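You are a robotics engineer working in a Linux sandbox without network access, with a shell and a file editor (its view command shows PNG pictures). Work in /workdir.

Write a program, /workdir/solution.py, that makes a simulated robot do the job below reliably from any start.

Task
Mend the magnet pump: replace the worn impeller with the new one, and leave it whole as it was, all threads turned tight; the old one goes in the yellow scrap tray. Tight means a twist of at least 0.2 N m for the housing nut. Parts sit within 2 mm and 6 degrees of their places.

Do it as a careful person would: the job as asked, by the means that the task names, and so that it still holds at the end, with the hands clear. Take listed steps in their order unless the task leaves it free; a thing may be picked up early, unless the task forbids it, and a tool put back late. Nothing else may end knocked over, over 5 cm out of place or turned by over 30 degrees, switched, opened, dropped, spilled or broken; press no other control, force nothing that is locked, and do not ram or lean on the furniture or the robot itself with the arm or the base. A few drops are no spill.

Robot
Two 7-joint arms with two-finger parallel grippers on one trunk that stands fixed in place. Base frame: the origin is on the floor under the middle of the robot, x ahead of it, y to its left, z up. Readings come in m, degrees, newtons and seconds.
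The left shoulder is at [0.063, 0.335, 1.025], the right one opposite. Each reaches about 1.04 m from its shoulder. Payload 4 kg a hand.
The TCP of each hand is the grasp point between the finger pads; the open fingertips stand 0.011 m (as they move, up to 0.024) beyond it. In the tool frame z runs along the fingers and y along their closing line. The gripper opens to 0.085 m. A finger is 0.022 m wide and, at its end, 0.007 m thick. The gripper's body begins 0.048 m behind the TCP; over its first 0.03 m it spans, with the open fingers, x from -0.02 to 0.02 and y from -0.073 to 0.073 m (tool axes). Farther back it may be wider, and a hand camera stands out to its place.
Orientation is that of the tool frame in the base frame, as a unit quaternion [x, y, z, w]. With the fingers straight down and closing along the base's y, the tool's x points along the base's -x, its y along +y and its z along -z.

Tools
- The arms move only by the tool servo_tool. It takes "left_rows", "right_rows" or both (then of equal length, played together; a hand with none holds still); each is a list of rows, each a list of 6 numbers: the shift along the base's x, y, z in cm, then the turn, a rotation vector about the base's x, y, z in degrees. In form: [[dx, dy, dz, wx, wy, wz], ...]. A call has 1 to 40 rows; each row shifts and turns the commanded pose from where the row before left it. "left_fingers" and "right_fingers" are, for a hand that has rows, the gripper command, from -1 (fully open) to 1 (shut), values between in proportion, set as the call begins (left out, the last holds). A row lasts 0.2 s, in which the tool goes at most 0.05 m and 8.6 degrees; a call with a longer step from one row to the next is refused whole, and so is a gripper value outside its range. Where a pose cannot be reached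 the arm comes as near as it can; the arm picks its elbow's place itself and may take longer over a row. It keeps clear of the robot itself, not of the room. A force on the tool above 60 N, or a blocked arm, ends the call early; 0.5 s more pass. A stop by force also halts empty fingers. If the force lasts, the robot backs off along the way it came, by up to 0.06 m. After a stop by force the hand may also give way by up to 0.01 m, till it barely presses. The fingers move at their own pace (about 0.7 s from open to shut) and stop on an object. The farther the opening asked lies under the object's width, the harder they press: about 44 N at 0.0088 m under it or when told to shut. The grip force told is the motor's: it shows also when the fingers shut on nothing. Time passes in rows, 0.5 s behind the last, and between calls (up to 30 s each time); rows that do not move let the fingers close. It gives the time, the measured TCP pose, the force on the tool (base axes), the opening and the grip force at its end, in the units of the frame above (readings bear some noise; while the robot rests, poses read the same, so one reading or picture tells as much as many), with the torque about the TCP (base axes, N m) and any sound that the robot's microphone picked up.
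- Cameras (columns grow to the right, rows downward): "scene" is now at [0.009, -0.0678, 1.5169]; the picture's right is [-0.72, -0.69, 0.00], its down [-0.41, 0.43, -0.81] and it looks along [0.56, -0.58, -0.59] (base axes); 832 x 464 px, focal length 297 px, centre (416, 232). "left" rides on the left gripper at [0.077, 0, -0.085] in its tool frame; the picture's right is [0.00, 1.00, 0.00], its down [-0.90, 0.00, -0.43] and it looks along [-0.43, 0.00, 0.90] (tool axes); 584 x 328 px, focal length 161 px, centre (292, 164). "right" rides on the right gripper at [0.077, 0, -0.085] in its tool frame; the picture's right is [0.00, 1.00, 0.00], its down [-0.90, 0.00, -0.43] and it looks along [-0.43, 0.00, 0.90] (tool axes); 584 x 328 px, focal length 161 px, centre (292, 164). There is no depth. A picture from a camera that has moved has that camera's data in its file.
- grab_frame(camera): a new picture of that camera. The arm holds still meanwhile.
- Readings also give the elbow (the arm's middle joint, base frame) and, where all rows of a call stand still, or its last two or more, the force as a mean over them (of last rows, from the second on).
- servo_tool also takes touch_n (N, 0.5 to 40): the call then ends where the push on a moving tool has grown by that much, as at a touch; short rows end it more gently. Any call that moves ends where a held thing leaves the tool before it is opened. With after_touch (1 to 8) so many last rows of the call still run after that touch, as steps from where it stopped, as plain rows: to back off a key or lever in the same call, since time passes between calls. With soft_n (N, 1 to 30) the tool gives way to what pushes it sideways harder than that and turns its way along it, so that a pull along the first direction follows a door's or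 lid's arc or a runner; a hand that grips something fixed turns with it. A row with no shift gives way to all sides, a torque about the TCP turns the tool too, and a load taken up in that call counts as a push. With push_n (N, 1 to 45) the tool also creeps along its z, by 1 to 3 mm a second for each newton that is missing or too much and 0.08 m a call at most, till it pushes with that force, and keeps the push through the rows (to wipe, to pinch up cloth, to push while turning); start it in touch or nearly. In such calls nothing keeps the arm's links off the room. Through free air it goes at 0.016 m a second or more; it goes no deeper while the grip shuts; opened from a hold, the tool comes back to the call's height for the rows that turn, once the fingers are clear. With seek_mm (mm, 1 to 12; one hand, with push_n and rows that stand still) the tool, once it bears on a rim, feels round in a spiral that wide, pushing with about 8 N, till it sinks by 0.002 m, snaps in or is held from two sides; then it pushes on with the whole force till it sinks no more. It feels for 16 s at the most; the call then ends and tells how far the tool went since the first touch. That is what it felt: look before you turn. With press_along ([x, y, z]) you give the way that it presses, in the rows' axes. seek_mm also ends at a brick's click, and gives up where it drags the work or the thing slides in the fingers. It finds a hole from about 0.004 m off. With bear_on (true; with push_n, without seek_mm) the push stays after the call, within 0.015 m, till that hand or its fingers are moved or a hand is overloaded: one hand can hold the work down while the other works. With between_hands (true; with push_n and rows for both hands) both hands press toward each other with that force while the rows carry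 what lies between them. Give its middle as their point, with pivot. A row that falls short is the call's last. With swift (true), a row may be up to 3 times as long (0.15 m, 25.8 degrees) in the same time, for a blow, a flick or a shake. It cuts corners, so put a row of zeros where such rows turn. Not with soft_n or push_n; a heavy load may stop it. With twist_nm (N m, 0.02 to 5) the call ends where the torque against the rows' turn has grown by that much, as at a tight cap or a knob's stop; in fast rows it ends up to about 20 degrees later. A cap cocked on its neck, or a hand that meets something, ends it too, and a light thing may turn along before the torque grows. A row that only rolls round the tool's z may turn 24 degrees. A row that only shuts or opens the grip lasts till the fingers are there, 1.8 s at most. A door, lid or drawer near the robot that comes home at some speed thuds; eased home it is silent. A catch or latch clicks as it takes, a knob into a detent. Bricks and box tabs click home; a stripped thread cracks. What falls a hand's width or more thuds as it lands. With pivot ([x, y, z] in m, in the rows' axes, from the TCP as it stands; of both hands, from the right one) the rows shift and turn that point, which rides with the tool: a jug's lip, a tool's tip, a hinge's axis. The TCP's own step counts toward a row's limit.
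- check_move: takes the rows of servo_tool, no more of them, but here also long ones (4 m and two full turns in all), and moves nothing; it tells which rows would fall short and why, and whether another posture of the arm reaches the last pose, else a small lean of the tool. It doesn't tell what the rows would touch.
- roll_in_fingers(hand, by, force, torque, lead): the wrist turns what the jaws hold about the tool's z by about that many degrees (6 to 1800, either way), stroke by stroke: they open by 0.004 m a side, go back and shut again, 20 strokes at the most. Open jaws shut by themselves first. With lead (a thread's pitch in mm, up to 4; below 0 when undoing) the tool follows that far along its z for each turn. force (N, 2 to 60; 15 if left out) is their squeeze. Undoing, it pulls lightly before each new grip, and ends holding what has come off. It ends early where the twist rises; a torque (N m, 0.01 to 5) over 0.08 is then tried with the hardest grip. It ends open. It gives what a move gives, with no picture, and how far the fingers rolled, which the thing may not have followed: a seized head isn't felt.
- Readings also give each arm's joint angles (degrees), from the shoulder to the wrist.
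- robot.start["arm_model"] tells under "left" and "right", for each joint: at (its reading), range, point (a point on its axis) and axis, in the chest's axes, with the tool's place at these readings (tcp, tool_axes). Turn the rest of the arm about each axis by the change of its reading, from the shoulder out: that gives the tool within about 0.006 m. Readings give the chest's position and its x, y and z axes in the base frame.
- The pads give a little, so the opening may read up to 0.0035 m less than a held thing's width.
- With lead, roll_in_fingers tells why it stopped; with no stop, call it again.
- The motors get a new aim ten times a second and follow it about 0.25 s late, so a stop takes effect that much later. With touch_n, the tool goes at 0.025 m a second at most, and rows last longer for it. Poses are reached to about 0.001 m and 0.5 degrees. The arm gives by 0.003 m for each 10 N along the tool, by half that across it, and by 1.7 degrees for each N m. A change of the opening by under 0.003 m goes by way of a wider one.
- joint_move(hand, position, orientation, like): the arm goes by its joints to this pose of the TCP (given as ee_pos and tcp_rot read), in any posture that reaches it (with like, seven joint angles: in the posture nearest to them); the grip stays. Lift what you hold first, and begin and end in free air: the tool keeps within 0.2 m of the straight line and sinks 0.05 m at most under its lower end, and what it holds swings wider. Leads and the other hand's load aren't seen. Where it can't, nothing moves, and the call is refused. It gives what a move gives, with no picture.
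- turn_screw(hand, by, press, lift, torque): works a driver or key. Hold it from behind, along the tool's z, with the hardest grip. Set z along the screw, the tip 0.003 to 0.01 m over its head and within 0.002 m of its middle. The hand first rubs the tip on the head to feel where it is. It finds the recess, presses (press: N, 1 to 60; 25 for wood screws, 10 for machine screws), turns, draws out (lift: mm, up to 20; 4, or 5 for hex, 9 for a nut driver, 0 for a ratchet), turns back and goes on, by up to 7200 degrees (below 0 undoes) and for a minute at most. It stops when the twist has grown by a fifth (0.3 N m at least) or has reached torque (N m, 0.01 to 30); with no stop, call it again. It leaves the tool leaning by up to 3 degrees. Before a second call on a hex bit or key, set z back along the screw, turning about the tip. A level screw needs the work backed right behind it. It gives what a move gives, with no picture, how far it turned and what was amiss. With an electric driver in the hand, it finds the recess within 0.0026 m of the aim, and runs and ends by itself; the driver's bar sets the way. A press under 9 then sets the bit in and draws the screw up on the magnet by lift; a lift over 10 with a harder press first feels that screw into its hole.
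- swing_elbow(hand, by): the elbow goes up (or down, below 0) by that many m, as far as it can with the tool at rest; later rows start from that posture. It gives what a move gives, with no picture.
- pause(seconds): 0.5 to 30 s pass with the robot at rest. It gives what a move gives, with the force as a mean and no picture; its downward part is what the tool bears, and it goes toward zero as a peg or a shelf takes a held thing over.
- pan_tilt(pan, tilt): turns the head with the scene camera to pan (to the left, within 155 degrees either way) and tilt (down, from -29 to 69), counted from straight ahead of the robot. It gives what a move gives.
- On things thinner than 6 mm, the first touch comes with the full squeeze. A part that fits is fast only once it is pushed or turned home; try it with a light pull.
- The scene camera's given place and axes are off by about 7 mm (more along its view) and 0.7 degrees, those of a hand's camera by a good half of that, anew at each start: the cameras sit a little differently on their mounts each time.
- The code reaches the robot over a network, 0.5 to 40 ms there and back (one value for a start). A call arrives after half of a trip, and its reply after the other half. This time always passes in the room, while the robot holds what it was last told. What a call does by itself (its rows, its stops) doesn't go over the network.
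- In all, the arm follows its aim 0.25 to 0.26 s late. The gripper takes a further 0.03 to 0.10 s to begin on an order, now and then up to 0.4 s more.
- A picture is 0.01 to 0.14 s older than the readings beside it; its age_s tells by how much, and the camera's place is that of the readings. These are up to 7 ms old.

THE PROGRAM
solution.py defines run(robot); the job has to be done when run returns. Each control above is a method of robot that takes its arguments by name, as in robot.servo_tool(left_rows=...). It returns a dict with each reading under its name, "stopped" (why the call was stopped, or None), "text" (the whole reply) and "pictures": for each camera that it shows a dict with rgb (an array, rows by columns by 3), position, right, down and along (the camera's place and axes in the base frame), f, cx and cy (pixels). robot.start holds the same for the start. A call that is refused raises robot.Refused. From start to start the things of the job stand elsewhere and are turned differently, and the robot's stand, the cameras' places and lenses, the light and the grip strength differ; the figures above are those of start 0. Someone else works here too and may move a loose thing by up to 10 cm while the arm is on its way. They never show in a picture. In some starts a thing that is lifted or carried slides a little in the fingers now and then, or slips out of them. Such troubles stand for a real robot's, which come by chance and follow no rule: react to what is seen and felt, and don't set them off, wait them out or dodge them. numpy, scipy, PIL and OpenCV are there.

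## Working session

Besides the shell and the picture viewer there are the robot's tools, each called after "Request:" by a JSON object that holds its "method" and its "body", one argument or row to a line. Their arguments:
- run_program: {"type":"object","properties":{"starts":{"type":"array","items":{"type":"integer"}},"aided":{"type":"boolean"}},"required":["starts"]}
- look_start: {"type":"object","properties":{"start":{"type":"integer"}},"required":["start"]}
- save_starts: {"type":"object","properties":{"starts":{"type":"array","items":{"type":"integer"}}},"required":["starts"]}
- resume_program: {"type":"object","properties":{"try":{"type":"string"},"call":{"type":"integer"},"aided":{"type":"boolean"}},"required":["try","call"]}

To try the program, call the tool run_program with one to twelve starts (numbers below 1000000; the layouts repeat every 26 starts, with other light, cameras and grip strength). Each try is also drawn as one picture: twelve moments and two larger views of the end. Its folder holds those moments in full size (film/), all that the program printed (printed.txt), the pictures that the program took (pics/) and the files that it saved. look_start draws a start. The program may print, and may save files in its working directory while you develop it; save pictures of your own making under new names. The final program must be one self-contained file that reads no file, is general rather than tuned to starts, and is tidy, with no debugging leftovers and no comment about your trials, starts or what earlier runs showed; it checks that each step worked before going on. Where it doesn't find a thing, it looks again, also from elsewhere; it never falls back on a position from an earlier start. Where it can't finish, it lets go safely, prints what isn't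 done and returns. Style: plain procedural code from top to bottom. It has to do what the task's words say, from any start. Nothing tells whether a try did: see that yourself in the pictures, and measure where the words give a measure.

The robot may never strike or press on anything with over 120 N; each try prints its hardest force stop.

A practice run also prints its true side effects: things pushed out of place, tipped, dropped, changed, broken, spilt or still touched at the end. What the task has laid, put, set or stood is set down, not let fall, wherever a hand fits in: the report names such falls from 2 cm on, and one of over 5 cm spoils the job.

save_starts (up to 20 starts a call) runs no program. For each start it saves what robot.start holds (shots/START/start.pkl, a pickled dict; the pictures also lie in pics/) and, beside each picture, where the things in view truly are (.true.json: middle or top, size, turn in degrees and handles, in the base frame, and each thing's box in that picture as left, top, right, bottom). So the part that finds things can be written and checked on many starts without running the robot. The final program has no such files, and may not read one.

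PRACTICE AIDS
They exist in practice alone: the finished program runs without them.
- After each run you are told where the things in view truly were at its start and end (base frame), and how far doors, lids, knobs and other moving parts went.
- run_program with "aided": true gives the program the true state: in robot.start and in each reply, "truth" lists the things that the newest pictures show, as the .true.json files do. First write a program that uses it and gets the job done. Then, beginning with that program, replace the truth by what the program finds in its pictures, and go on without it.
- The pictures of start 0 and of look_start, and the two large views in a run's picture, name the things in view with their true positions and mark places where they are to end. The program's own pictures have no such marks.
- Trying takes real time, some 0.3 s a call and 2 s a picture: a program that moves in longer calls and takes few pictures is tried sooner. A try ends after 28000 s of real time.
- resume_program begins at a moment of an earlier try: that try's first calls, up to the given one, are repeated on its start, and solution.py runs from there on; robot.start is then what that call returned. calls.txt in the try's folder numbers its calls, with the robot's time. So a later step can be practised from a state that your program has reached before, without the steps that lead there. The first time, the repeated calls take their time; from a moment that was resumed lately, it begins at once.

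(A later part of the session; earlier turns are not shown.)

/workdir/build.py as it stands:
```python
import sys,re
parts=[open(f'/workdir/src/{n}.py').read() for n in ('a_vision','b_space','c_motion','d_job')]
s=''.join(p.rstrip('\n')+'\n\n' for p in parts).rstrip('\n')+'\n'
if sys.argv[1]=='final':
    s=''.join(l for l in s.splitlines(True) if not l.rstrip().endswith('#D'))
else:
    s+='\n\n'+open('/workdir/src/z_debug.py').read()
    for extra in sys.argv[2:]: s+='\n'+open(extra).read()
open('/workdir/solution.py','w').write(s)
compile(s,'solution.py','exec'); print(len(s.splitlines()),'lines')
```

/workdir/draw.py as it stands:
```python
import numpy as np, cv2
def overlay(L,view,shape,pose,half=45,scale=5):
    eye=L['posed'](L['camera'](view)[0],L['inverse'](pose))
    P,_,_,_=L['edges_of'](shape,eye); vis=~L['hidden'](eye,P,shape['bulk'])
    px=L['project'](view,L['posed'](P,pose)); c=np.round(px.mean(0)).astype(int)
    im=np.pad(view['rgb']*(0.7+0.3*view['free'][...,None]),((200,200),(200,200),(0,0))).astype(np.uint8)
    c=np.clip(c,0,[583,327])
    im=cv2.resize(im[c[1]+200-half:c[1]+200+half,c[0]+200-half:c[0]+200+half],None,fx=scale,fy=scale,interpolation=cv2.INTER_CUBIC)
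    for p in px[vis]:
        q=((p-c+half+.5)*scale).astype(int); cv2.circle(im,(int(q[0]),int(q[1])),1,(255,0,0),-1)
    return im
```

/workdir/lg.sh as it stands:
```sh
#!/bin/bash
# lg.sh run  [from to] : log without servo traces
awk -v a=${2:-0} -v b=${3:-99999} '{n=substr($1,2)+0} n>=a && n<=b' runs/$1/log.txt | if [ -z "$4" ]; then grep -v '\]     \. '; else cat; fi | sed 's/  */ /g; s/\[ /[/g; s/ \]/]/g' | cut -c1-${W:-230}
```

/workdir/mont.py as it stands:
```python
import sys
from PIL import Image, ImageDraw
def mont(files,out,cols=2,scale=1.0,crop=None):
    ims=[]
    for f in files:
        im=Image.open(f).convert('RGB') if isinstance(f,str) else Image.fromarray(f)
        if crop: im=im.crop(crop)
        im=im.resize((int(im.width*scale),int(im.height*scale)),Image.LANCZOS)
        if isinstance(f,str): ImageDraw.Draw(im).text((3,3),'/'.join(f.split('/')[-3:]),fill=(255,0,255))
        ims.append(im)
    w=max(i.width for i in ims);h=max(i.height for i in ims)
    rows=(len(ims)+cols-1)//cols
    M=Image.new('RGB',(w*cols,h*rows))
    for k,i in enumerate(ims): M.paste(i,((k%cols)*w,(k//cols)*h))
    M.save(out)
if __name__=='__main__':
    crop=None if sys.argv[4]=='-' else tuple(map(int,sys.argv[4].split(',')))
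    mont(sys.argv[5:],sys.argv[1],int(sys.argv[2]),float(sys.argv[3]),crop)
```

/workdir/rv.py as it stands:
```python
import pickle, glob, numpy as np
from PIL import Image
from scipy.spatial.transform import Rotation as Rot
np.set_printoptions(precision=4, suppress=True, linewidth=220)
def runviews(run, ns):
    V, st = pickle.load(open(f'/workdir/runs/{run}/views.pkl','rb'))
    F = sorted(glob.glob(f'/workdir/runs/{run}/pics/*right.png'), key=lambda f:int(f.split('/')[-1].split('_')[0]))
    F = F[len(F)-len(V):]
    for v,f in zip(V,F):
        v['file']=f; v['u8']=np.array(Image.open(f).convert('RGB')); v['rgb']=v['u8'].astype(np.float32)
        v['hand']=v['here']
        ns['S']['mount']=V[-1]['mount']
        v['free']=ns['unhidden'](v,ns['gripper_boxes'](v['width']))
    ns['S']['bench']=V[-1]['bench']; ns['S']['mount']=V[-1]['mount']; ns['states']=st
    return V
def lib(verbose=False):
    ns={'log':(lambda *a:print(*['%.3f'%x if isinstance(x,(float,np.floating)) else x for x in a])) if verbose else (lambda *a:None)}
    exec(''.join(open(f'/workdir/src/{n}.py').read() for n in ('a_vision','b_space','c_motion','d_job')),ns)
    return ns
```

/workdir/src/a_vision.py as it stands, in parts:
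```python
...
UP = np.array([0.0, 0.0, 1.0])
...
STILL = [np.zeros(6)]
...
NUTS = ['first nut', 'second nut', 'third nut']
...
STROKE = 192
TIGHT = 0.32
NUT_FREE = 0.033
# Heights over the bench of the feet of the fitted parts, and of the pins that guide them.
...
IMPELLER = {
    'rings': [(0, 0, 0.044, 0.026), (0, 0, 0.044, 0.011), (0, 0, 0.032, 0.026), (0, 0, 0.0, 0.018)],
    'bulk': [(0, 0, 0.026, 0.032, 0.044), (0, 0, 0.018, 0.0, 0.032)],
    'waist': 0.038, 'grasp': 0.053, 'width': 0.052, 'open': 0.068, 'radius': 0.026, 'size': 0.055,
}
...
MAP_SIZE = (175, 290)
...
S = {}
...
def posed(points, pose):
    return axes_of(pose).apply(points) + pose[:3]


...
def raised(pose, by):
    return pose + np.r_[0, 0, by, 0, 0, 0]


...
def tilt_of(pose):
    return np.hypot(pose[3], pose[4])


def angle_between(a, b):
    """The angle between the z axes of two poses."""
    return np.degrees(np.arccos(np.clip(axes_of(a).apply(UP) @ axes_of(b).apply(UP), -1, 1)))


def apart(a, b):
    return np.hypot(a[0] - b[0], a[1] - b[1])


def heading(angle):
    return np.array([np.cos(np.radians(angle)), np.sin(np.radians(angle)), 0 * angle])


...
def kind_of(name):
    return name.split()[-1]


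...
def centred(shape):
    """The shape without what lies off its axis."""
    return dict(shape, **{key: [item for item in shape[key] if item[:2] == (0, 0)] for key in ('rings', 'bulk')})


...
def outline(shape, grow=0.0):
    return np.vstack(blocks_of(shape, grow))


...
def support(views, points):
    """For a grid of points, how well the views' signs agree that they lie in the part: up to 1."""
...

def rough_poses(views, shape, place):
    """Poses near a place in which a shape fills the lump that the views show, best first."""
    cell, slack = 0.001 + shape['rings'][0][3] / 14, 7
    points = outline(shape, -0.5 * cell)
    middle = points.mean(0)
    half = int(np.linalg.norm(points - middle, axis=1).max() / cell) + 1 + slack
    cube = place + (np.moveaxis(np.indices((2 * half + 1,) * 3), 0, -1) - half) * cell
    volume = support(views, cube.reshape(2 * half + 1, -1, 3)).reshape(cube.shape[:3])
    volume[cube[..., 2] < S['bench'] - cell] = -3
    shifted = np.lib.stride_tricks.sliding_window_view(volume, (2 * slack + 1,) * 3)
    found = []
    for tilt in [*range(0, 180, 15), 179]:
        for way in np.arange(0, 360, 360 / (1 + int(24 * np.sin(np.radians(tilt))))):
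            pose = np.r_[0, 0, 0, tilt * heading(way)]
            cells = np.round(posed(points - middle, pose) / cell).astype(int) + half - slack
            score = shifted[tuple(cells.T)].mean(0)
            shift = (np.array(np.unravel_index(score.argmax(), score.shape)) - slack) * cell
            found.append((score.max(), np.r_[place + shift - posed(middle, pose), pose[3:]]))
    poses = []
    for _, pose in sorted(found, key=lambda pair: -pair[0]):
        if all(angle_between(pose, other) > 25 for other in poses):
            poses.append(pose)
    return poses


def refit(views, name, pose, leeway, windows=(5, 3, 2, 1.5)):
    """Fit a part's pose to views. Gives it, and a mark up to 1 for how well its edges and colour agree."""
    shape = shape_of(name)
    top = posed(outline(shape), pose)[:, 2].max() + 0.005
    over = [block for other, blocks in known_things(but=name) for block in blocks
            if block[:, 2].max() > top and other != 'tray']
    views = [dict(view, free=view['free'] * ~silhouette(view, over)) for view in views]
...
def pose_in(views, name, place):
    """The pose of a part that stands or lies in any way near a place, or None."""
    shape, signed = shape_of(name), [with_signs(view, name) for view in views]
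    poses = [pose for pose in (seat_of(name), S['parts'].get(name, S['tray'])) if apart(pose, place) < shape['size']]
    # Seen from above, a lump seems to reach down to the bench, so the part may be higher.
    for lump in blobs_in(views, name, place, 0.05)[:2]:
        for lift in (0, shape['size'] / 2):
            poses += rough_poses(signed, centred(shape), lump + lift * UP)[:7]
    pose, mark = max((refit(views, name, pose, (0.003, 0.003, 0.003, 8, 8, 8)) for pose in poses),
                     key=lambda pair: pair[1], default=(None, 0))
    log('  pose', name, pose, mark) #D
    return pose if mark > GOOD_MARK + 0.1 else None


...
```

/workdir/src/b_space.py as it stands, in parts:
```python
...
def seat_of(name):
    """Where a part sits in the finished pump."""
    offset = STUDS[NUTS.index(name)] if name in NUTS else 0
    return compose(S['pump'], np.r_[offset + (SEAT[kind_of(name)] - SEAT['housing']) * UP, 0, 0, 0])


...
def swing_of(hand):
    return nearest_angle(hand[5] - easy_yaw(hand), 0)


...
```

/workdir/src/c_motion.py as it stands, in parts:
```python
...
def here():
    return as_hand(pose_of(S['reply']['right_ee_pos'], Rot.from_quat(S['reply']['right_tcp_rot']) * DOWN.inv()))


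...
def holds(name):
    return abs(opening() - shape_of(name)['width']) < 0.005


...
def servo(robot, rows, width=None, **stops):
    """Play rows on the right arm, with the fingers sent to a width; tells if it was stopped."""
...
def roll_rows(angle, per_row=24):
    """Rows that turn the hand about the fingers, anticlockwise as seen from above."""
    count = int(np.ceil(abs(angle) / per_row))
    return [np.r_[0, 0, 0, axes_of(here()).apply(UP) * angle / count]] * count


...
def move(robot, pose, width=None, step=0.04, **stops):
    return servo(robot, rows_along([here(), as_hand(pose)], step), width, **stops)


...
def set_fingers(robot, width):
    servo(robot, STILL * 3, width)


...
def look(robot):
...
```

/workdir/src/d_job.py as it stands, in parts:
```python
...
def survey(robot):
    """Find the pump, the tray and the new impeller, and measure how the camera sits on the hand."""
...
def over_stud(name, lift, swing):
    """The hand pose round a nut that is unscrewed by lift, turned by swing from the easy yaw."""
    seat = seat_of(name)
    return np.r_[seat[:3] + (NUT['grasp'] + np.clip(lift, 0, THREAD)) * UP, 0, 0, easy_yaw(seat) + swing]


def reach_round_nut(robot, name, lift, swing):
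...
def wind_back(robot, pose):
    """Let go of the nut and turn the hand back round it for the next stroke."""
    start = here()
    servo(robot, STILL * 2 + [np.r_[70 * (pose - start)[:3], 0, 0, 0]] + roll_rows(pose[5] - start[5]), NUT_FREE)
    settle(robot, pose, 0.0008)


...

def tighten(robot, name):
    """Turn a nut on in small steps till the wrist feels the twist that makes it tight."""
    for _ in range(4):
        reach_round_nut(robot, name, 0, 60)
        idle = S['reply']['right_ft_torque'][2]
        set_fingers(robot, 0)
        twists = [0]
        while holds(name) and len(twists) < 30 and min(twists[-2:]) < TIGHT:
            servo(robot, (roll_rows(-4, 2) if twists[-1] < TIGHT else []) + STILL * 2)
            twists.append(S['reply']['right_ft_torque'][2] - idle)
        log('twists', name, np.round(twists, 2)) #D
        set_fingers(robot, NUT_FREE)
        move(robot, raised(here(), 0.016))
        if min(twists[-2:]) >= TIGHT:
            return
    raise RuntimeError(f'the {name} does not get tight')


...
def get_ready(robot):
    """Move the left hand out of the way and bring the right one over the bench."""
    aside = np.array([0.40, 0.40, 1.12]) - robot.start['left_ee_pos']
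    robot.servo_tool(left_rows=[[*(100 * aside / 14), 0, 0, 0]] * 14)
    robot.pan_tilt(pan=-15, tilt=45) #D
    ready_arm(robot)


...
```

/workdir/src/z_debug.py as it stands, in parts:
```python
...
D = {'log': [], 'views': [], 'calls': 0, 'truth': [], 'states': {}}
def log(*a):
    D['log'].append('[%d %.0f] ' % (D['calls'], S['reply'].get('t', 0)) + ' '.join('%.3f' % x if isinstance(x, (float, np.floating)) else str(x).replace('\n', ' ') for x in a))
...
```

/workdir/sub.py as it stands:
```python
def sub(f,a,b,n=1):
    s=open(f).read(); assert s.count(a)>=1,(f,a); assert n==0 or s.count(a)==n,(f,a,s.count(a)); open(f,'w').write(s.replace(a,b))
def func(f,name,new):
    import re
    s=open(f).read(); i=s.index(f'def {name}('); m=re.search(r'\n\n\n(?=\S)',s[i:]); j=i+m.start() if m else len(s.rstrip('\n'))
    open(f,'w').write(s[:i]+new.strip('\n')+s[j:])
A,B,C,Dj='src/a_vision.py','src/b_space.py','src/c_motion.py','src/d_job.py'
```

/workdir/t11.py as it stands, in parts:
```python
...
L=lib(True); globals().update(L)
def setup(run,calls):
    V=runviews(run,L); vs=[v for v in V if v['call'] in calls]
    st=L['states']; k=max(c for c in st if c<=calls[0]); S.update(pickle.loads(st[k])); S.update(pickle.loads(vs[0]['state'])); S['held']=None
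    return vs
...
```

View /workdir/pics/a.png

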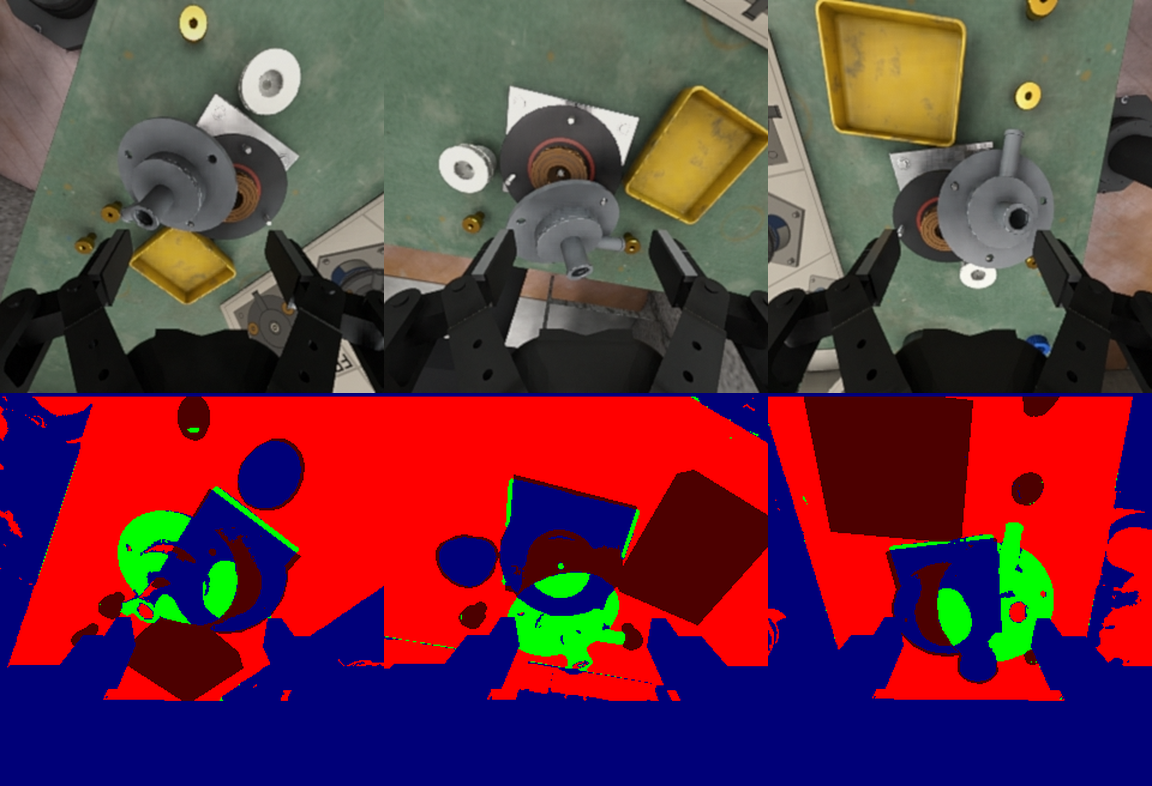

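```bash
cd /workdir; grep -B3 -h "left the tool" runs/016_start*/log.txt | sed 's/  */ /g; s/\[ /[/g' | cut -c1-170 | grep -v "grip"; grep -h -A1 "TRUTH drop" runs/016_start*/log.txt | grep TRUTH | cut -c1-150 | awk 'NR%3==1'; echo; W=170 ./lg.sh 017_start1 451 455 1 | grep -v grip; W=170 ./lg.sh 017_start12 784 788 1 | grep -v grip;  W=170 ./lg.sh 017_start12 270 274 1 | grep -v grip
```

```text
[37 63] . 17 [97.4 268.5 101.8 0. -0. 85.4] @ [711.7 -259.2 909.5 0.2 0.2 185.8] F [0.34, 0.22, -0.68] M 0.030 w 0.052 
[39 67] . 11 [0.4 197.3 -118.5 -0.3 -0.4 16.5] @ [711.3 -62.1 789.1 -0.2 -0.4 202.6] F [-1.5, 0.2, 0.3] M 0.000 w 0.000 STOP stopped in row 11 (right hand): the held thin
[39 67] DROP t: 66.7 left_ee_pos: [0.4, 0.3993, 1.1208] left_tcp_rot: [0.0, 1.0, 0.0, 0.0] left_contact_force: [0.1, -0.1, 0.4] left_ft_torque: [-0.01, 0.0, -0.04] left_g
--
[72 100] . 1 [0. 0. 30. 0. 0. 0.] @ [636. -358.8 808.2 0.3 -0.1 177.3] F [0.0, -0.2, -0.5] M -0.030 w 0.045 
[72 100] DROP t: 100.0 left_ee_pos: [0.3996, 0.3989, 1.1206] left_tcp_rot: [-0.001, 1.0, 0.0, 0.0] left_contact_force: [0.2, -0.1, -0.8] left_ft_torque: [0.01, 0.01, -0.0
[73 100] TRUTH drop [('new i', [0.637, -0.397, 0.753], 85), ('scrap', [0.75, -0.35, 0.74], 0)]
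[74 101] . 14 [-27.5 53.7 116.5 -10. -13.5 -59.4] @ [636.3 -358.4 857.4 0.2 -0.5 177.1] F [-1.6, -0.1, 1.3] M 0.010 w 0.000 STOP stopped in row 3 (right hand): the held t
--
[167 193] . 11 [-38.1 177.9 -117.9 -0.1 -0.3 15.3] @ [673.1 18.5 792.8 0.2 -0.7 209.9] F [-0.9, 0.6, 5.1] M 0.000 w 0.000 heard: thud
[167 193] DROP t: 192.6 left_ee_pos: [0.399, 0.3997, 1.1207] left_tcp_rot: [0.0, 1.0, -0.001, 0.001] left_contact_force: [-0.3, -0.1, -0.6] left_ft_torque: [0.0, 0.03, -0
[168 193] TRUTH drop [('new i', [0.686, 0.014, 0.747], 0), ('scrap', [0.75, -0.35, 0.74], 0)]
[169 194] . 15 [-51.6 30.2 132.2 -0.5 -16. -59.7] @ [666.9 13.7 796.1 -0.8 0.7 209.9] F [-2.0, -2.1, -4.8] M 0.000 w 0.000 STOP stopped in row 3 (right hand): the held th
--
[42 65] . 13 [103. 240.7 100.4 0. 0. 21.9] @ [709.8 -159.8 906.8 0. -0.3 194.7] F [0.04, 0.89, -1.03] M -0.020 w 0.052 
[44 68] . 11 [-37.7 177.7 -117.6 0.2 -0.1 14.9] @ [671.1 19. 788.2 0.8 -0.3 209.7] F [0.4, -0.1, 0.3] M -0.010 w 0.000 STOP stopped in row 11 (right hand): the held thing
[44 68] DROP t: 67.6 left_ee_pos: [0.3991, 0.4021, 1.1213] left_tcp_rot: [0.0, 1.0, 0.0, 0.0] left_contact_force: [-0.2, -0.1, 0.7] left_ft_torque: [-0.05, 0.01, -0.01] l
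[40 67] TRUTH drop [('new i', [0.742, -0.065, 0.748], 75), ('scrap', [0.75, -0.45, 0.74], 0)]
[73 100] TRUTH drop [('new i', [0.637, -0.397, 0.753], 85), ('scrap', [0.75, -0.35, 0.74], 0)]
[47 71] TRUTH drop [('new i', [0.686, 0.075, 0.748], 75)]

[451 886] . 4 [0. 0. 0. 0. 0. 0.] {'fingers': 1.0} @ [628.2 86.1 767.2 0. 0. 216.4] F [-0.05, -0.01, -0.03] M 0.020 w 0.025 
[452 886] held second nut [-0.2269 -0. -42.106 0. 0. 0.] ERR [0.4 0.2 -0.4] tilt 0/0 turn -143.6/65.0
[453 887] . 5 [0. 0. 20. 0. 0. 0.] {'touch_n': 15} @ [628.1 86.4 787.9 0. 0. 216.4] F [0.3, -0.4, -0.1] M -0.040 w 0.025 
[454 887] held second nut [-0.2269 -0. -42.106 0. 0. 0.] ERR [0.3 0.5 0.3] tilt 0/0 turn -143.6/65.0
[455 890] . 16 [65.1 -199.4 70.3 0. 0. 78.6] @ [667.1 -30.9 866.1 -0. -0.3 261.6] F [1.3, -1.7, 0.6] M -0.010 w 0.000 STOP stopped in row 11 (right hand): the held thing 
[455 890] MISHAP the second nut slipped out of the fingers
[784 1120] . 4 [0. 0. 0. 0. 0. 0.] {'fingers': 1.0} @ [607.8 -582.1 777.9 -0.4 0.1 153.9] F [-0.15, 0.1, 0.12] M 0.050 w 0.023 
[785 1120] held housing [-0.0891 -0.6481 -52.5422 -0.2744 -0.3343 -179.9942] ERR [-6. 11.6 0.4] tilt 0/0 turn -26.1/84.0
[786 1121] . 5 [0. 0. 20. 0. 0. 0.] {'touch_n': 15} @ [607.2 -582.7 797.9 -0.4 0.1 153.8] F [-0.4, -0.1, -1.3] M -0.010 w 0.023 
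[787 1121] held housing [-0.0466 -0.584 -52.3833 -0.18 -0.4379 -179.8886] ERR [-6.6 12. 0.6] tilt 0/0 turn -26.1/84.0
[788 1123] . 14 [102.5 322.3 70.8 0.2 -0.4 26.1] @ [648.9 -451.9 871.2 0.1 -0. 164.4] F [1.0, 3.3, -0.1] M 0.020 w 0.000 STOP stopped in row 8 (right hand): the held thin
[788 1123] MISHAP the housing slipped out of the fingers
[270 570] . 4 [0. 0. 0. 0. 0. 0.] {'fingers': 1.0} @ [710.1 -260. 838.6 0.2 -0.5 180.5] F [-0.18, -0.06, 0.32] M 0.000 w 0.024 
[271 570] held housing [0.3973 0.3576 -53.3129 0.2589 -0.7057 -179.3816] ERR [0.3 -0.3 0.3] tilt 0/0 turn 1.1/0.0
[272 572] . 5 [0. 0. 20. 0. 0. 0.] {'touch_n': 15} @ [710.6 -260.1 858.2 0.2 -0.5 180.5] F [-0.2, -0.5, -2.0] M 0.010 w 0.024 
[273 572] held housing [-0.1024 0.2254 -53.0269 0.1943 -0.5447 179.4321] ERR [0.2 -0.1 0.2] tilt 0/0 turn -0.1/0.0
[274 574] . 12 [-103.2 237.8 -13.8 -0. -0.1 28.9] @ [616.3 -45. 869.9 0.2 -0.1 206.5] F [-2.4, 2.1, 0.1] M 0.020 w 0.000 STOP stopped in row 10 (right hand): the held thi
[274 574] MISHAP the housing slipped out of the fingers
```

```bash
cd /workdir; cat > src/x_tight.py <<'E'
def nut_yaw(robot, name):
    look(robot); seat = seat_of(name)
    return [t['yaw'] for t in D['truth'] if t['name'] == 'housing nut' and apart(t['centre'], seat) < .01][0]
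def slow(robot, name, step, n):
    out = []
    for _ in range(n):
        servo(robot, roll_rows(step, 3)); m = S['reply']['right_ft_torque'][2]
        out.append('%.2f@%d' % (m, nut_yaw(robot, name)))
    log('SLOW', name, step, *out)
def mend(robot, steps):
    get_ready(robot); survey(robot)
    for name, twist in zip(NUTS, (0.3, 0.37, 0.44)):
        reach_round_nut(robot, name, 0, -40); set_fingers(robot, 0)
        log('ORIG', name, nut_yaw(robot, name), S['reply']['right_gripper_force'])
        slow(robot, name, 3, 6)
        servo(robot, roll_rows(80, 8)); log('LOOSE', nut_yaw(robot, name))
        wind_back(robot, over_stud(name, 0, 96))
        snug = servo(robot, STILL * 2 + roll_rows(-STROKE), 0.02, twist_nm=0.12); log('SNUG', snug, nut_yaw(robot, name))
        wind_back(robot, over_stud(name, 0, 45))
        hit = servo(robot, STILL * 4 + roll_rows(-90, 2.5), 0, twist_nm=twist)
        log('TIGHT', twist, hit, swing_of(here()), S['reply']['right_ft_torque'][2], nut_yaw(robot, name), S['reply']['stopped'])
        set_fingers(robot, NUT_FREE); log('OPEN', nut_yaw(robot, name)); set_fingers(robot, 0)
        slow(robot, name, 3, 6)
        slow(robot, name, -3, 14)
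        set_fingers(robot, NUT_FREE); move(robot, raised(here(), 0.016))
E
python3 build.py dev src/x_tight.py
```

```text
1498 lines
```

Request:
{"method": "run_program", "body": {
  "starts": [3,12],
  "aided": true
}}

```text
start 3: the program ran to its end; ended at 212 s after 254 calls; force stops 0; side effects: none; picture: runs/018_start3/film.png
truly, at the start (base frame, m): new impeller middle [0.714, -0.003, 0.747], turned 51.0 degrees; pump housing middle [0.702, -0.16, 0.813], turned -90.0 degrees; housing nut middle [0.76, -0.16, 0.805], turned -90.0 degrees; housing nut middle [0.693, -0.113, 0.805], turned -90.0 degrees; housing nut middle [0.693, -0.207, 0.805], turned -90.0 degrees; yellow scrap tray top [0.75, -0.35, 0.729], turned -90.0 degrees; crown ring middle [0.575, 0.2, 0.734], turned -90.0 degrees; tailing jaw middle [0.67, 0.205, 0.739], turned -90.0 degrees; line feeder middle [0.59, 0.307, 0.759], turned -90.0 degrees; drive shaft middle [0.59, 0.38, 0.799], turned -90.0 degrees; winch drum middle [0.805, 0.195, 0.765], turned -90.0 degrees; winch parts block middle [0.59, 0.39, 0.748], turned -90.0 degrees
truly, at the end (base frame, m): new impeller middle [0.714, -0.003, 0.747], turned 51.0 degrees; pump housing middle [0.702, -0.16, 0.813], turned -90.0 degrees; housing nut middle [0.76, -0.16, 0.805], turned -108.0 degrees; housing nut middle [0.693, -0.113, 0.805], turned -119.0 degrees; housing nut middle [0.693, -0.207, 0.805], turned -120.0 degrees; worn impeller middle [0.71, -0.16, 0.779], turned -90.0 degrees; yellow scrap tray top [0.75, -0.35, 0.729], turned -90.0 degrees; scrap tray middle [0.75, -0.35, 0.74], turned -90.0 degrees; leaflet middle [0.946, -0.285, 0.858], turned -92.0 degrees; drive shaft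 middle [0.59, 0.38, 0.799], turned -90.0 degrees; line feeder middle [0.59, 0.307, 0.759], turned -90.0 degrees; gear pin middle [0.59, 0.43, 0.742], turned -90.0 degrees; winch parts block middle [0.59, 0.39, 0.748], turned -90.0 degrees
The pump is mended.
t 209.2 calls 252

start 12: the program ran to its end; ended at 212 s after 258 calls; force stops 0; side effects: none; picture: runs/018_start12/film.png
truly, at the start (base frame, m): new impeller middle [0.613, -0.527, 0.747], turned -110.0 degrees; pump housing middle [0.702, -0.26, 0.813], turned -90.0 degrees; housing nut middle [0.76, -0.26, 0.805], turned -90.0 degrees; housing nut middle [0.693, -0.213, 0.805], turned -90.0 degrees; housing nut middle [0.693, -0.307, 0.805], turned -90.0 degrees; yellow scrap tray top [0.75, -0.45, 0.729], turned -90.0 degrees; crown ring middle [0.575, 0.1, 0.734], turned -90.0 degrees; line feeder middle [0.59, 0.207, 0.759], turned -90.0 degrees; tailing jaw middle [0.67, 0.105, 0.739], turned -90.0 degrees; drive shaft middle [0.59, 0.28, 0.799], turned -90.0 degrees
truly, at the end (base frame, m): new impeller middle [0.613, -0.527, 0.747], turned -110.0 degrees; pump housing middle [0.702, -0.26, 0.813], turned -90.0 degrees; housing nut middle [0.76, -0.26, 0.805], turned -121.0 degrees; housing nut middle [0.693, -0.213, 0.805], turned -121.0 degrees; housing nut middle [0.693, -0.307, 0.805], turned -122.0 degrees; yellow scrap tray top [0.75, -0.45, 0.729], turned -90.0 degrees; scrap tray middle [0.75, -0.45, 0.74], turned -90.0 degrees; leaflet middle [1.04, -0.335, 0.858], turned -86.0 degrees; drive shaft middle [0.59, 0.28, 0.799], turned -90.0 degrees; gear pin middle [0.59, 0.33, 0.742], turned -90.0 degrees; winch parts block middle [0.59, 0.29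, 0.748], turned -90.0 degrees; line feeder middle [0.59, 0.207, 0.759], turned -90.0 degrees
The pump is mended.
t 209.4 calls 256
```

```bash
cd /workdir; for s in 3 12; do W=300 ./lg.sh 018_start$s | grep -E "ORIG|SLOW|LOOSE|SNUG|TIGHT|OPEN|found|pose"; done
```

```text
[33 60] pose new impeller [0.7141 -0.0044 0.7251 -1.9601 1.3209 -0.1351] 0.756
[33 60] found new impeller [0.715 -0.0031 0.7252 0. 0. -0.1351] ERR [0.7 -0.7 0.1] tilt 2/0 turn -0.1/141.0
[43 76] ORIG first nut -90.000 44.100
[55 81] SLOW first nut 3 -0.11@-88 -0.06@-84 -0.08@-81 -0.04@-79 -0.02@-76 0.00@-73
[57 84] LOOSE 7.000
[61 91] SNUG True -94.000
[65 97] TIGHT 0.300 True 34.996 -0.110 -104.000 stopped in row 9 (right hand): the torque grew by the amount asked; the commanded pose is now the measured one
[67 99] OPEN -104.000
[80 105] SLOW first nut 3 -0.18@-101 -0.04@-99 -0.06@-95 -0.10@-93 -0.06@-90 0.00@-87
[108 115] SLOW first nut -3 0.08@-89 0.11@-92 0.08@-95 0.19@-98 0.28@-101 0.14@-104 0.23@-106 0.26@-107 0.22@-107 0.18@-108 0.15@-108 0.14@-108 0.24@-108 0.32@-108
[115 124] ORIG second nut -90.000 44.600
[127 129] SLOW second nut 3 0.02@-89 -0.04@-87 -0.02@-83 -0.02@-80 -0.01@-77 0.01@-75
[129 131] LOOSE 5.000
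[132 136] SNUG True -94.000
[135 143] TIGHT 0.370 True 30.076 -0.010 -109.000 stopped in row 11 (right hand): the torque grew by the amount asked; the commanded pose is now the measured one
[137 145] OPEN -109.000
[150 151] SLOW second nut 3 -0.06@-109 -0.18@-109 -0.23@-107 -0.20@-104 -0.14@-101 -0.15@-98
[178 161] SLOW second nut -3 0.18@-100 0.22@-103 0.33@-106 0.28@-108 0.40@-111 0.37@-113 0.45@-115 0.35@-117 0.49@-119 0.35@-119 0.30@-119 0.34@-119 0.19@-119 0.16@-119
[186 171] ORIG third nut -90.000 44.300
[198 175] SLOW third nut 3 -0.05@-87 -0.05@-84 -0.06@-81 0.00@-78 -0.05@-75 -0.04@-72
[200 178] LOOSE 8.000
[204 183] SNUG True -102.000
[207 189] TIGHT 0.440 True 33.132 -0.150 -113.000 stopped in row 10 (right hand): the torque grew by the amount asked; the commanded pose is now the measured one
[209 191] OPEN -113.000
[222 196] SLOW third nut 3 -0.09@-113 -0.09@-113 -0.32@-112 -0.23@-110 -0.11@-107 -0.22@-104
[250 207] SLOW third nut -3 0.25@-105 0.32@-107 0.33@-109 0.34@-112 0.43@-114 0.49@-116 0.53@-118 0.45@-119 0.41@-119 0.35@-119 0.25@-120 0.19@-120 0.21@-120 0.14@-120
[33 63] pose new impeller [0.6138 -0.5272 0.725 0.3314 -0.1389 2.7961] 0.878
[33 63] found new impeller [0.6137 -0.5274 0.725 0. 0. 2.7961] ERR [0.7 -0.3 -0.] tilt 0/0 turn 2.8/-20.0
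[43 78] ORIG first nut -90.000 52.500
[55 82] SLOW first nut 3 -0.07@-87 -0.07@-84 -0.02@-81 -0.03@-78 0.00@-75 -0.06@-72
[57 85] LOOSE 8.000
[60 90] SNUG True -98.000
[63 96] TIGHT 0.300 True 25.619 -0.190 -104.000 stopped in row 13 (right hand): the torque grew by the amount asked; the commanded pose is now the measured one
[65 98] OPEN -104.000
[78 103] SLOW first nut 3 -0.23@-101 -0.15@-98 -0.11@-95 -0.11@-92 -0.03@-89 -0.06@-86
[106 114] SLOW first nut -3 0.09@-88 0.09@-91 0.14@-94 0.13@-97 0.16@-100 0.20@-103 0.28@-106 0.37@-108 0.39@-110 0.41@-113 0.51@-115 0.47@-117 0.47@-119 0.52@-121
[112 121] ORIG second nut -90.000 53.200
[124 125] SLOW second nut 3 -0.07@-87 -0.05@-84 -0.03@-81 -0.01@-78 -0.02@-75 -0.02@-72
[126 128] LOOSE 8.000
[131 134] SNUG True -103.000
[135 139] TIGHT 0.370 True 39.686 -0.050 -109.000 stopped in row 7 (right hand): the torque grew by the amount asked; the commanded pose is now the measured one
[137 141] OPEN -109.000
[150 146] SLOW second nut 3 -0.13@-109 -0.23@-108 -0.20@-106 -0.16@-103 -0.16@-100 -0.09@-97
[178 157] SLOW second nut -3 0.21@-99 0.12@-102 0.23@-104 0.35@-107 0.31@-110 0.35@-112 0.49@-114 0.44@-116 0.42@-119 0.52@-121 0.45@-121 0.42@-121 0.20@-121 0.30@-121
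[190 169] ORIG third nut -90.000 52.900
[202 173] SLOW third nut 3 -0.08@-87 -0.03@-84 -0.05@-81 -0.01@-78 -0.01@-75 0.00@-72
[204 176] LOOSE 8.000
[208 181] SNUG True -84.000
[211 190] TIGHT 0.440 True 15.166 -0.150 -115.000 stopped in row 18 (right hand): the torque grew by the amount asked; the commanded pose is now the measured one
[213 191] OPEN -115.000
[226 197] SLOW third nut 3 -0.24@-115 -0.27@-113 -0.34@-110 -0.15@-107 -0.17@-104 -0.11@-101
[254 207] SLOW third nut -3 0.19@-103 0.28@-105 0.24@-108 0.37@-110 0.41@-112 0.42@-114 0.41@-117 0.54@-119 0.41@-121 0.39@-121 0.36@-121 0.32@-122 0.24@-122 0.21@-122
```

```bash
cd /workdir; python3 - <<'E'
from sub import *
func(Dj,'tighten','''
def tighten(robot, name):
    """Turn a nut on with the hardest grip till the wrist has twice felt the twist that makes it tight."""
    felt = 0
    for twist in TIGHT:
        reach_round_nut(robot, name, 0, 45)
        servo(robot, STILL * 4 + roll_rows(-90, 2.5), 0, twist_nm=twist)
        felt += holds(name) and 'torque' in str(S['reply']['stopped'])
        log('twist', name, twist, felt, swing_of(here()), S['reply']['right_gripper_force']) #D
        set_fingers(robot, NUT_FREE)
        move(robot, raised(here(), 0.016))
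        if felt == 2:
            return
    raise RuntimeError(f'the {name} does not get tight')
''')
sub(A,"TIGHT = 0.32\n","# The twists asked of a nut, one after the other where the fingers slip on it first.\nTIGHT = (0.37, 0.37, 0.35, 0.33, 0.3, 0.3, 0.28, 0.28)\n")
func(A,'rough_poses','''
def rough_poses(views, shape, place):
    """Poses near a place in which a shape lies in the lump that the views show, with its rings on
    edges. The best come first."""
    cell, slack = 0.001 + shape['rings'][0][3] / 16, np.array([8, 8, 11])
    inside = outline(shape, -0.5 * cell)
    rims = np.vstack([[heading(angle) * radius + z * UP for angle in np.arange(0, 360, 0.25 / radius)]
                      for _, _, z, radius in shape['rings']])
    middle = inside.mean(0)
    half = int(np.linalg.norm(rims - middle, axis=1).max() / cell) + 2 + slack
    cube = place + (np.moveaxis(np.indices(2 * half + 1), 0, -1) - half) * cell
    volumes = []
    for signs in (lump_signs, edge_signs):
        marked = [dict(view, signs=signs(view, cell * view['f'] / np.linalg.norm(view['eye'] - place))) for view in views]
        volume = support(marked, cube.reshape(len(cube), -1, 3)).reshape(cube.shape[:3])
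        volume[cube[..., 2] < S['bench'] - cell] = -2
        volumes.append(np.lib.stride_tricks.sliding_window_view(volume.astype(np.float32), 2 * slack + 1))
    found = []
    for tilt in [*range(0, 180, 12), 179]:
        for way in np.arange(0, 360, 360 / (1 + int(30 * np.sin(np.radians(tilt))))):
            pose = np.r_[0, 0, 0, tilt * heading(way)]
            score = sum(shifted[tuple((np.round(posed(points - middle, pose) / cell).astype(int) + half - slack).T)].mean(0)
                        for shifted, points in zip(volumes, (inside, rims)))
            shift = (np.array(np.unravel_index(score.argmax(), score.shape)) - slack) * cell
            found.append((score.max(), np.r_[place + shift - posed(middle, pose), pose[3:]]))
    poses = []
    for _, pose in sorted(found, key=lambda pair: -pair[0]):
        if all(angle_between(pose, other) > 20 for other in poses):
            poses.append(pose)
    return poses
''')
sub(A,'def rough_poses(','''def lump_signs(view, size):
    return np.minimum(view['signs'], 0.3 * view['signs'])


def edge_signs(view, size):
    """Up to 1 near edges that border on the part's colour; near is about so many pixels."""
    slope = np.sqrt(sum((cv2.Sobel(view['rgb'], cv2.CV_32F, a, 1 - a) ** 2).sum(2) for a in (0, 1))) / 8
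    edges = slope / (slope + 12) * ndimage.binary_dilation(view['signs'] >= 0) * ndimage.binary_erosion(view['free'])
    return cv2.GaussianBlur(ndimage.maximum_filter(edges, int(size) | 1), (0, 0), size / 3)


def rough_poses(''')
sub(A,'''        for lift in (0, shape['size'] / 2):
            poses += rough_poses(signed, centred(shape), lump + lift * UP)[:7]
''','''        poses += rough_poses(signed, centred(shape), lump + shape['size'] / 4 * UP)[:8]
''')
E
cat > t13.py <<'E'
from t11 import *
MID={'nut':[0,0,.0145],'impeller':[0,0,.022],'housing':[-.008,0,.028]}
cases=[('017_start10',(273,275,277),'housing'),('017_start12',(285,287,289),'housing'),('017_start12',(291,293,295),'housing'),('017_start12',(315,317,319),'housing'),('017_start10',(359,361,363),'housing'),('017_start10',(383,385,387),'housing'),('017_start10',(365,367,369),'housing'),('017_start12',(949,951,953),'third nut'),('017_start12',(799,801,803),'housing'),('017_start1',(466,468,470),'second nut'),('017_start18',(29,31,33),'new impeller')]
for run,calls,name in cases:
    vs=setup(run,calls); R=[]; L['log']=lambda *a:R.append(a)
    tt=min([t for t in vs[0]['truth'] if t['name']=={'housing':'pump housing','nut':'housing nut'}.get(kind_of(name),name)],key=lambda t:apart(t['centre'],vs[1]['here']))
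    if name=='new impeller': S['strange']=S['barred']=np.zeros(MAP_SIZE,bool)
    t=time.time(); p=pose_in(vs,name,vs[1]['here'][:3])
    marks=[round(float(r[3]-max(.85-r[4],0)-30*max(r[5],0)),2) for r in R if 'refit' in r[0]]
    print(run,calls[0],name,tt['tilt'],None if p is None else (((posed(np.array(MID[kind_of(name)]),p)-tt['centre'])*1000).round(1),round(tilt_of(p))),marks,round(time.time()-t,1))
E
python3 t13.py
```

```text
017_start10 273 housing 0 (array([ 0.1,  0.3, -0.7]), 0) [0.77, 0.77, 0.78, -0.12, 0.46, 0.29, 0.14, 0.28, 0.61, 0.42] 3.2
017_start12 285 housing 53 None [0.06, 0.6, 0.35, -0.16, 0.16, 0.25, 0.27, 0.14, 0.12, 0.15, 0.08, 0.06, 0.11, 0.2, 0.02, 0.06, 0.08] 5.4
017_start12 291 housing 53 (array([-0.3, -1.3, -1.5]), 56) [0.18, 0.61, 0.34, -0.05, 0.27, -0.27, 0.46, -0.31, 0.24, 0.57, 0.44, 0.27, 0.26, 0.25, 0.25, 0.19, 0.17] 5.3
017_start12 315 housing 53 (array([ 0.5, -1. ,  0.1]), 55) [0.21, 0.65, 0.12, 0.39, 0.27, 0.3, 0.56, 0.39, 0.32, 0.42, 0.3, 0.41, 0.26, 0.35, 0.35, 0.39, 0.25] 5.6
017_start10 359 housing 23 (array([ 10.5,  17.4, -45.8]), 157) [0.17, 0.15, 0.74, -0.17, 0.15, 0.18, 0.26, 0.18, 0.22, 0.26, 0.77, 0.07, 0.08, 0.2, 0.27, 0.05, 0.84, 0.28] 5.5
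017_start10 383 housing 23 (array([ 0.5,  0.6, -0.2]), 23) [0.18, 0.19, 0.4, 0.21, 0.31, 0.66, 0.07, 0.27, 0.22, 0.21, 0.78, 0.19, 0.31, 0.24, 0.24, 0.25, 0.24, 0.2] 5.6
017_start10 365 housing 23 (array([ 0.4,  0.7, -0.4]), 23) [0.2, 0.2, 0.76, 0.2, 0.23, 0.28, 0.19, 0.14, 0.17, 0.21, 0.75, 0.22, 0.19, 0.11, 0.21, 0.15, 0.2, 0.1] 5.5
017_start12 949 third nut 73 (array([ 0.3, -0.1,  0.3]), 73) [0.7, 0.53, 0.41, 0.68, 0.67, 0.45, 0.61, 0.42] 1.2
017_start12 799 housing 0 (array([-0.3, -0.1,  0.6]), 0) [0.91, 0.21, -0.33, 0.25, 0.12, 0.12, 0.25, 0.23, 0.91, 0.14, 0.26, 0.12, 0.07, -0.18, 0.22, 0.26] 5.1
017_start1 466 second nut 0 (array([0.6, 0.4, 0.4]), 1) [0.86, 0.77, 0.75, 0.78, 0.48, 0.82, 0.45, 0.79] 1.2
017_start18 29 new impeller 0 None [0.47, 0.41, 0.48, 0.33, 0.5, 0.49, 0.4, 0.44] 2.2
```

```bash
cd /workdir; for s in 18 1 3 10; do ./lg.sh 017_start$s 27 33 | grep -E "refit|found" | head -4;done; cat > t12.py <<'E'
from t11 import *
from mont import mont
from draw import overlay
vs=setup('017_start18',(29,31,33)); ims=[]
p=np.r_[.587,-.235,.725,0,0,0]; p,m=refit(vs,'new impeller',p,(.003,.003,.003,8,8,8))
for v in vs: ims.append(overlay(L,v,IMPELLER,p,40,5))
ims+=[overlay(L,v,dict(IMPELLER,rings=IMPELLER['rings'][1:2],bulk=[(0,0,.001,0,.001)]),p,40,5) for v in vs]
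mont(ims,'pics/a.png',3)
E
python3 t12.py
```

```text
[33 58] refit new impeller [0.5864 -0.235 0.7247 -0.1021 1.1855 7.5023] 0.813 0.969 -0.001
[33 58] refit new impeller [0.5872 -0.2355 0.7249 -0.7731 0.1085 -11.1029] 0.815 0.974 -0.002
[33 58] refit new impeller [0.5792 -0.2398 0.728 -7.9075 13.8038 -4.9006] 0.495 0.945 -0.000
[33 58] refit new impeller [0.5893 -0.2314 0.7254 5.8233 -3.4513 10.994] 0.566 0.959 -0.000
[33 60] refit new impeller [0.6301 -0.3997 0.7249 0.5503 0.6831 10.3423] 0.701 0.961 -0.002
[33 60] refit new impeller [0.6307 -0.3999 0.7251 0.2767 -0.3003 -7.5829] 0.723 0.961 -0.002
[33 60] refit new impeller [0.6234 -0.4037 0.7265 -5.3237 11.442 -6.683] 0.472 0.947 0.001
[33 60] refit new impeller [0.6086 -0.3988 0.7312 2.218 34.7895 -2.6144] 0.423 0.901 0.002
[33 59] refit new impeller [0.7142 -0.0029 0.7252 0.4608 1.3776 5.6491] 0.790 0.987 -0.001
[33 59] refit new impeller [0.7153 -0.0037 0.7255 -0.6326 -0.2864 -19.5579] 0.783 0.994 -0.002
[33 59] refit new impeller [0.7164 -0.0003 0.7248 4.4112 -1.8638 13.888] 0.713 0.987 0.000
[33 59] refit new impeller [0.7055 -0.0064 0.7274 -4.7224 14.7087 0.0242] 0.525 0.945 0.001
[33 59] refit new impeller [0.6909 -0.0704 0.792 -128.9324 -78.0573 1.9207] 0.386 0.901 -0.018
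[33 59] refit new impeller [0.6821 -0.0558 0.7246 0.0331 -0.3713 -3.1215] 0.879 0.882 -0.002
[33 59] refit new impeller [0.6923 -0.0891 0.75 -68.9916 -21.2202 4.2577] 0.335 0.871 -0.010
[33 59] refit new impeller [0.6796 -0.0547 0.7249 1.5628 3.0671 -2.187] 0.730 0.878 -0.001
    refit new impeller [ 0.5877 -0.2358  0.7225 -0.9435 -0.0704  2.6236] 0.495 0.988 0.001
```

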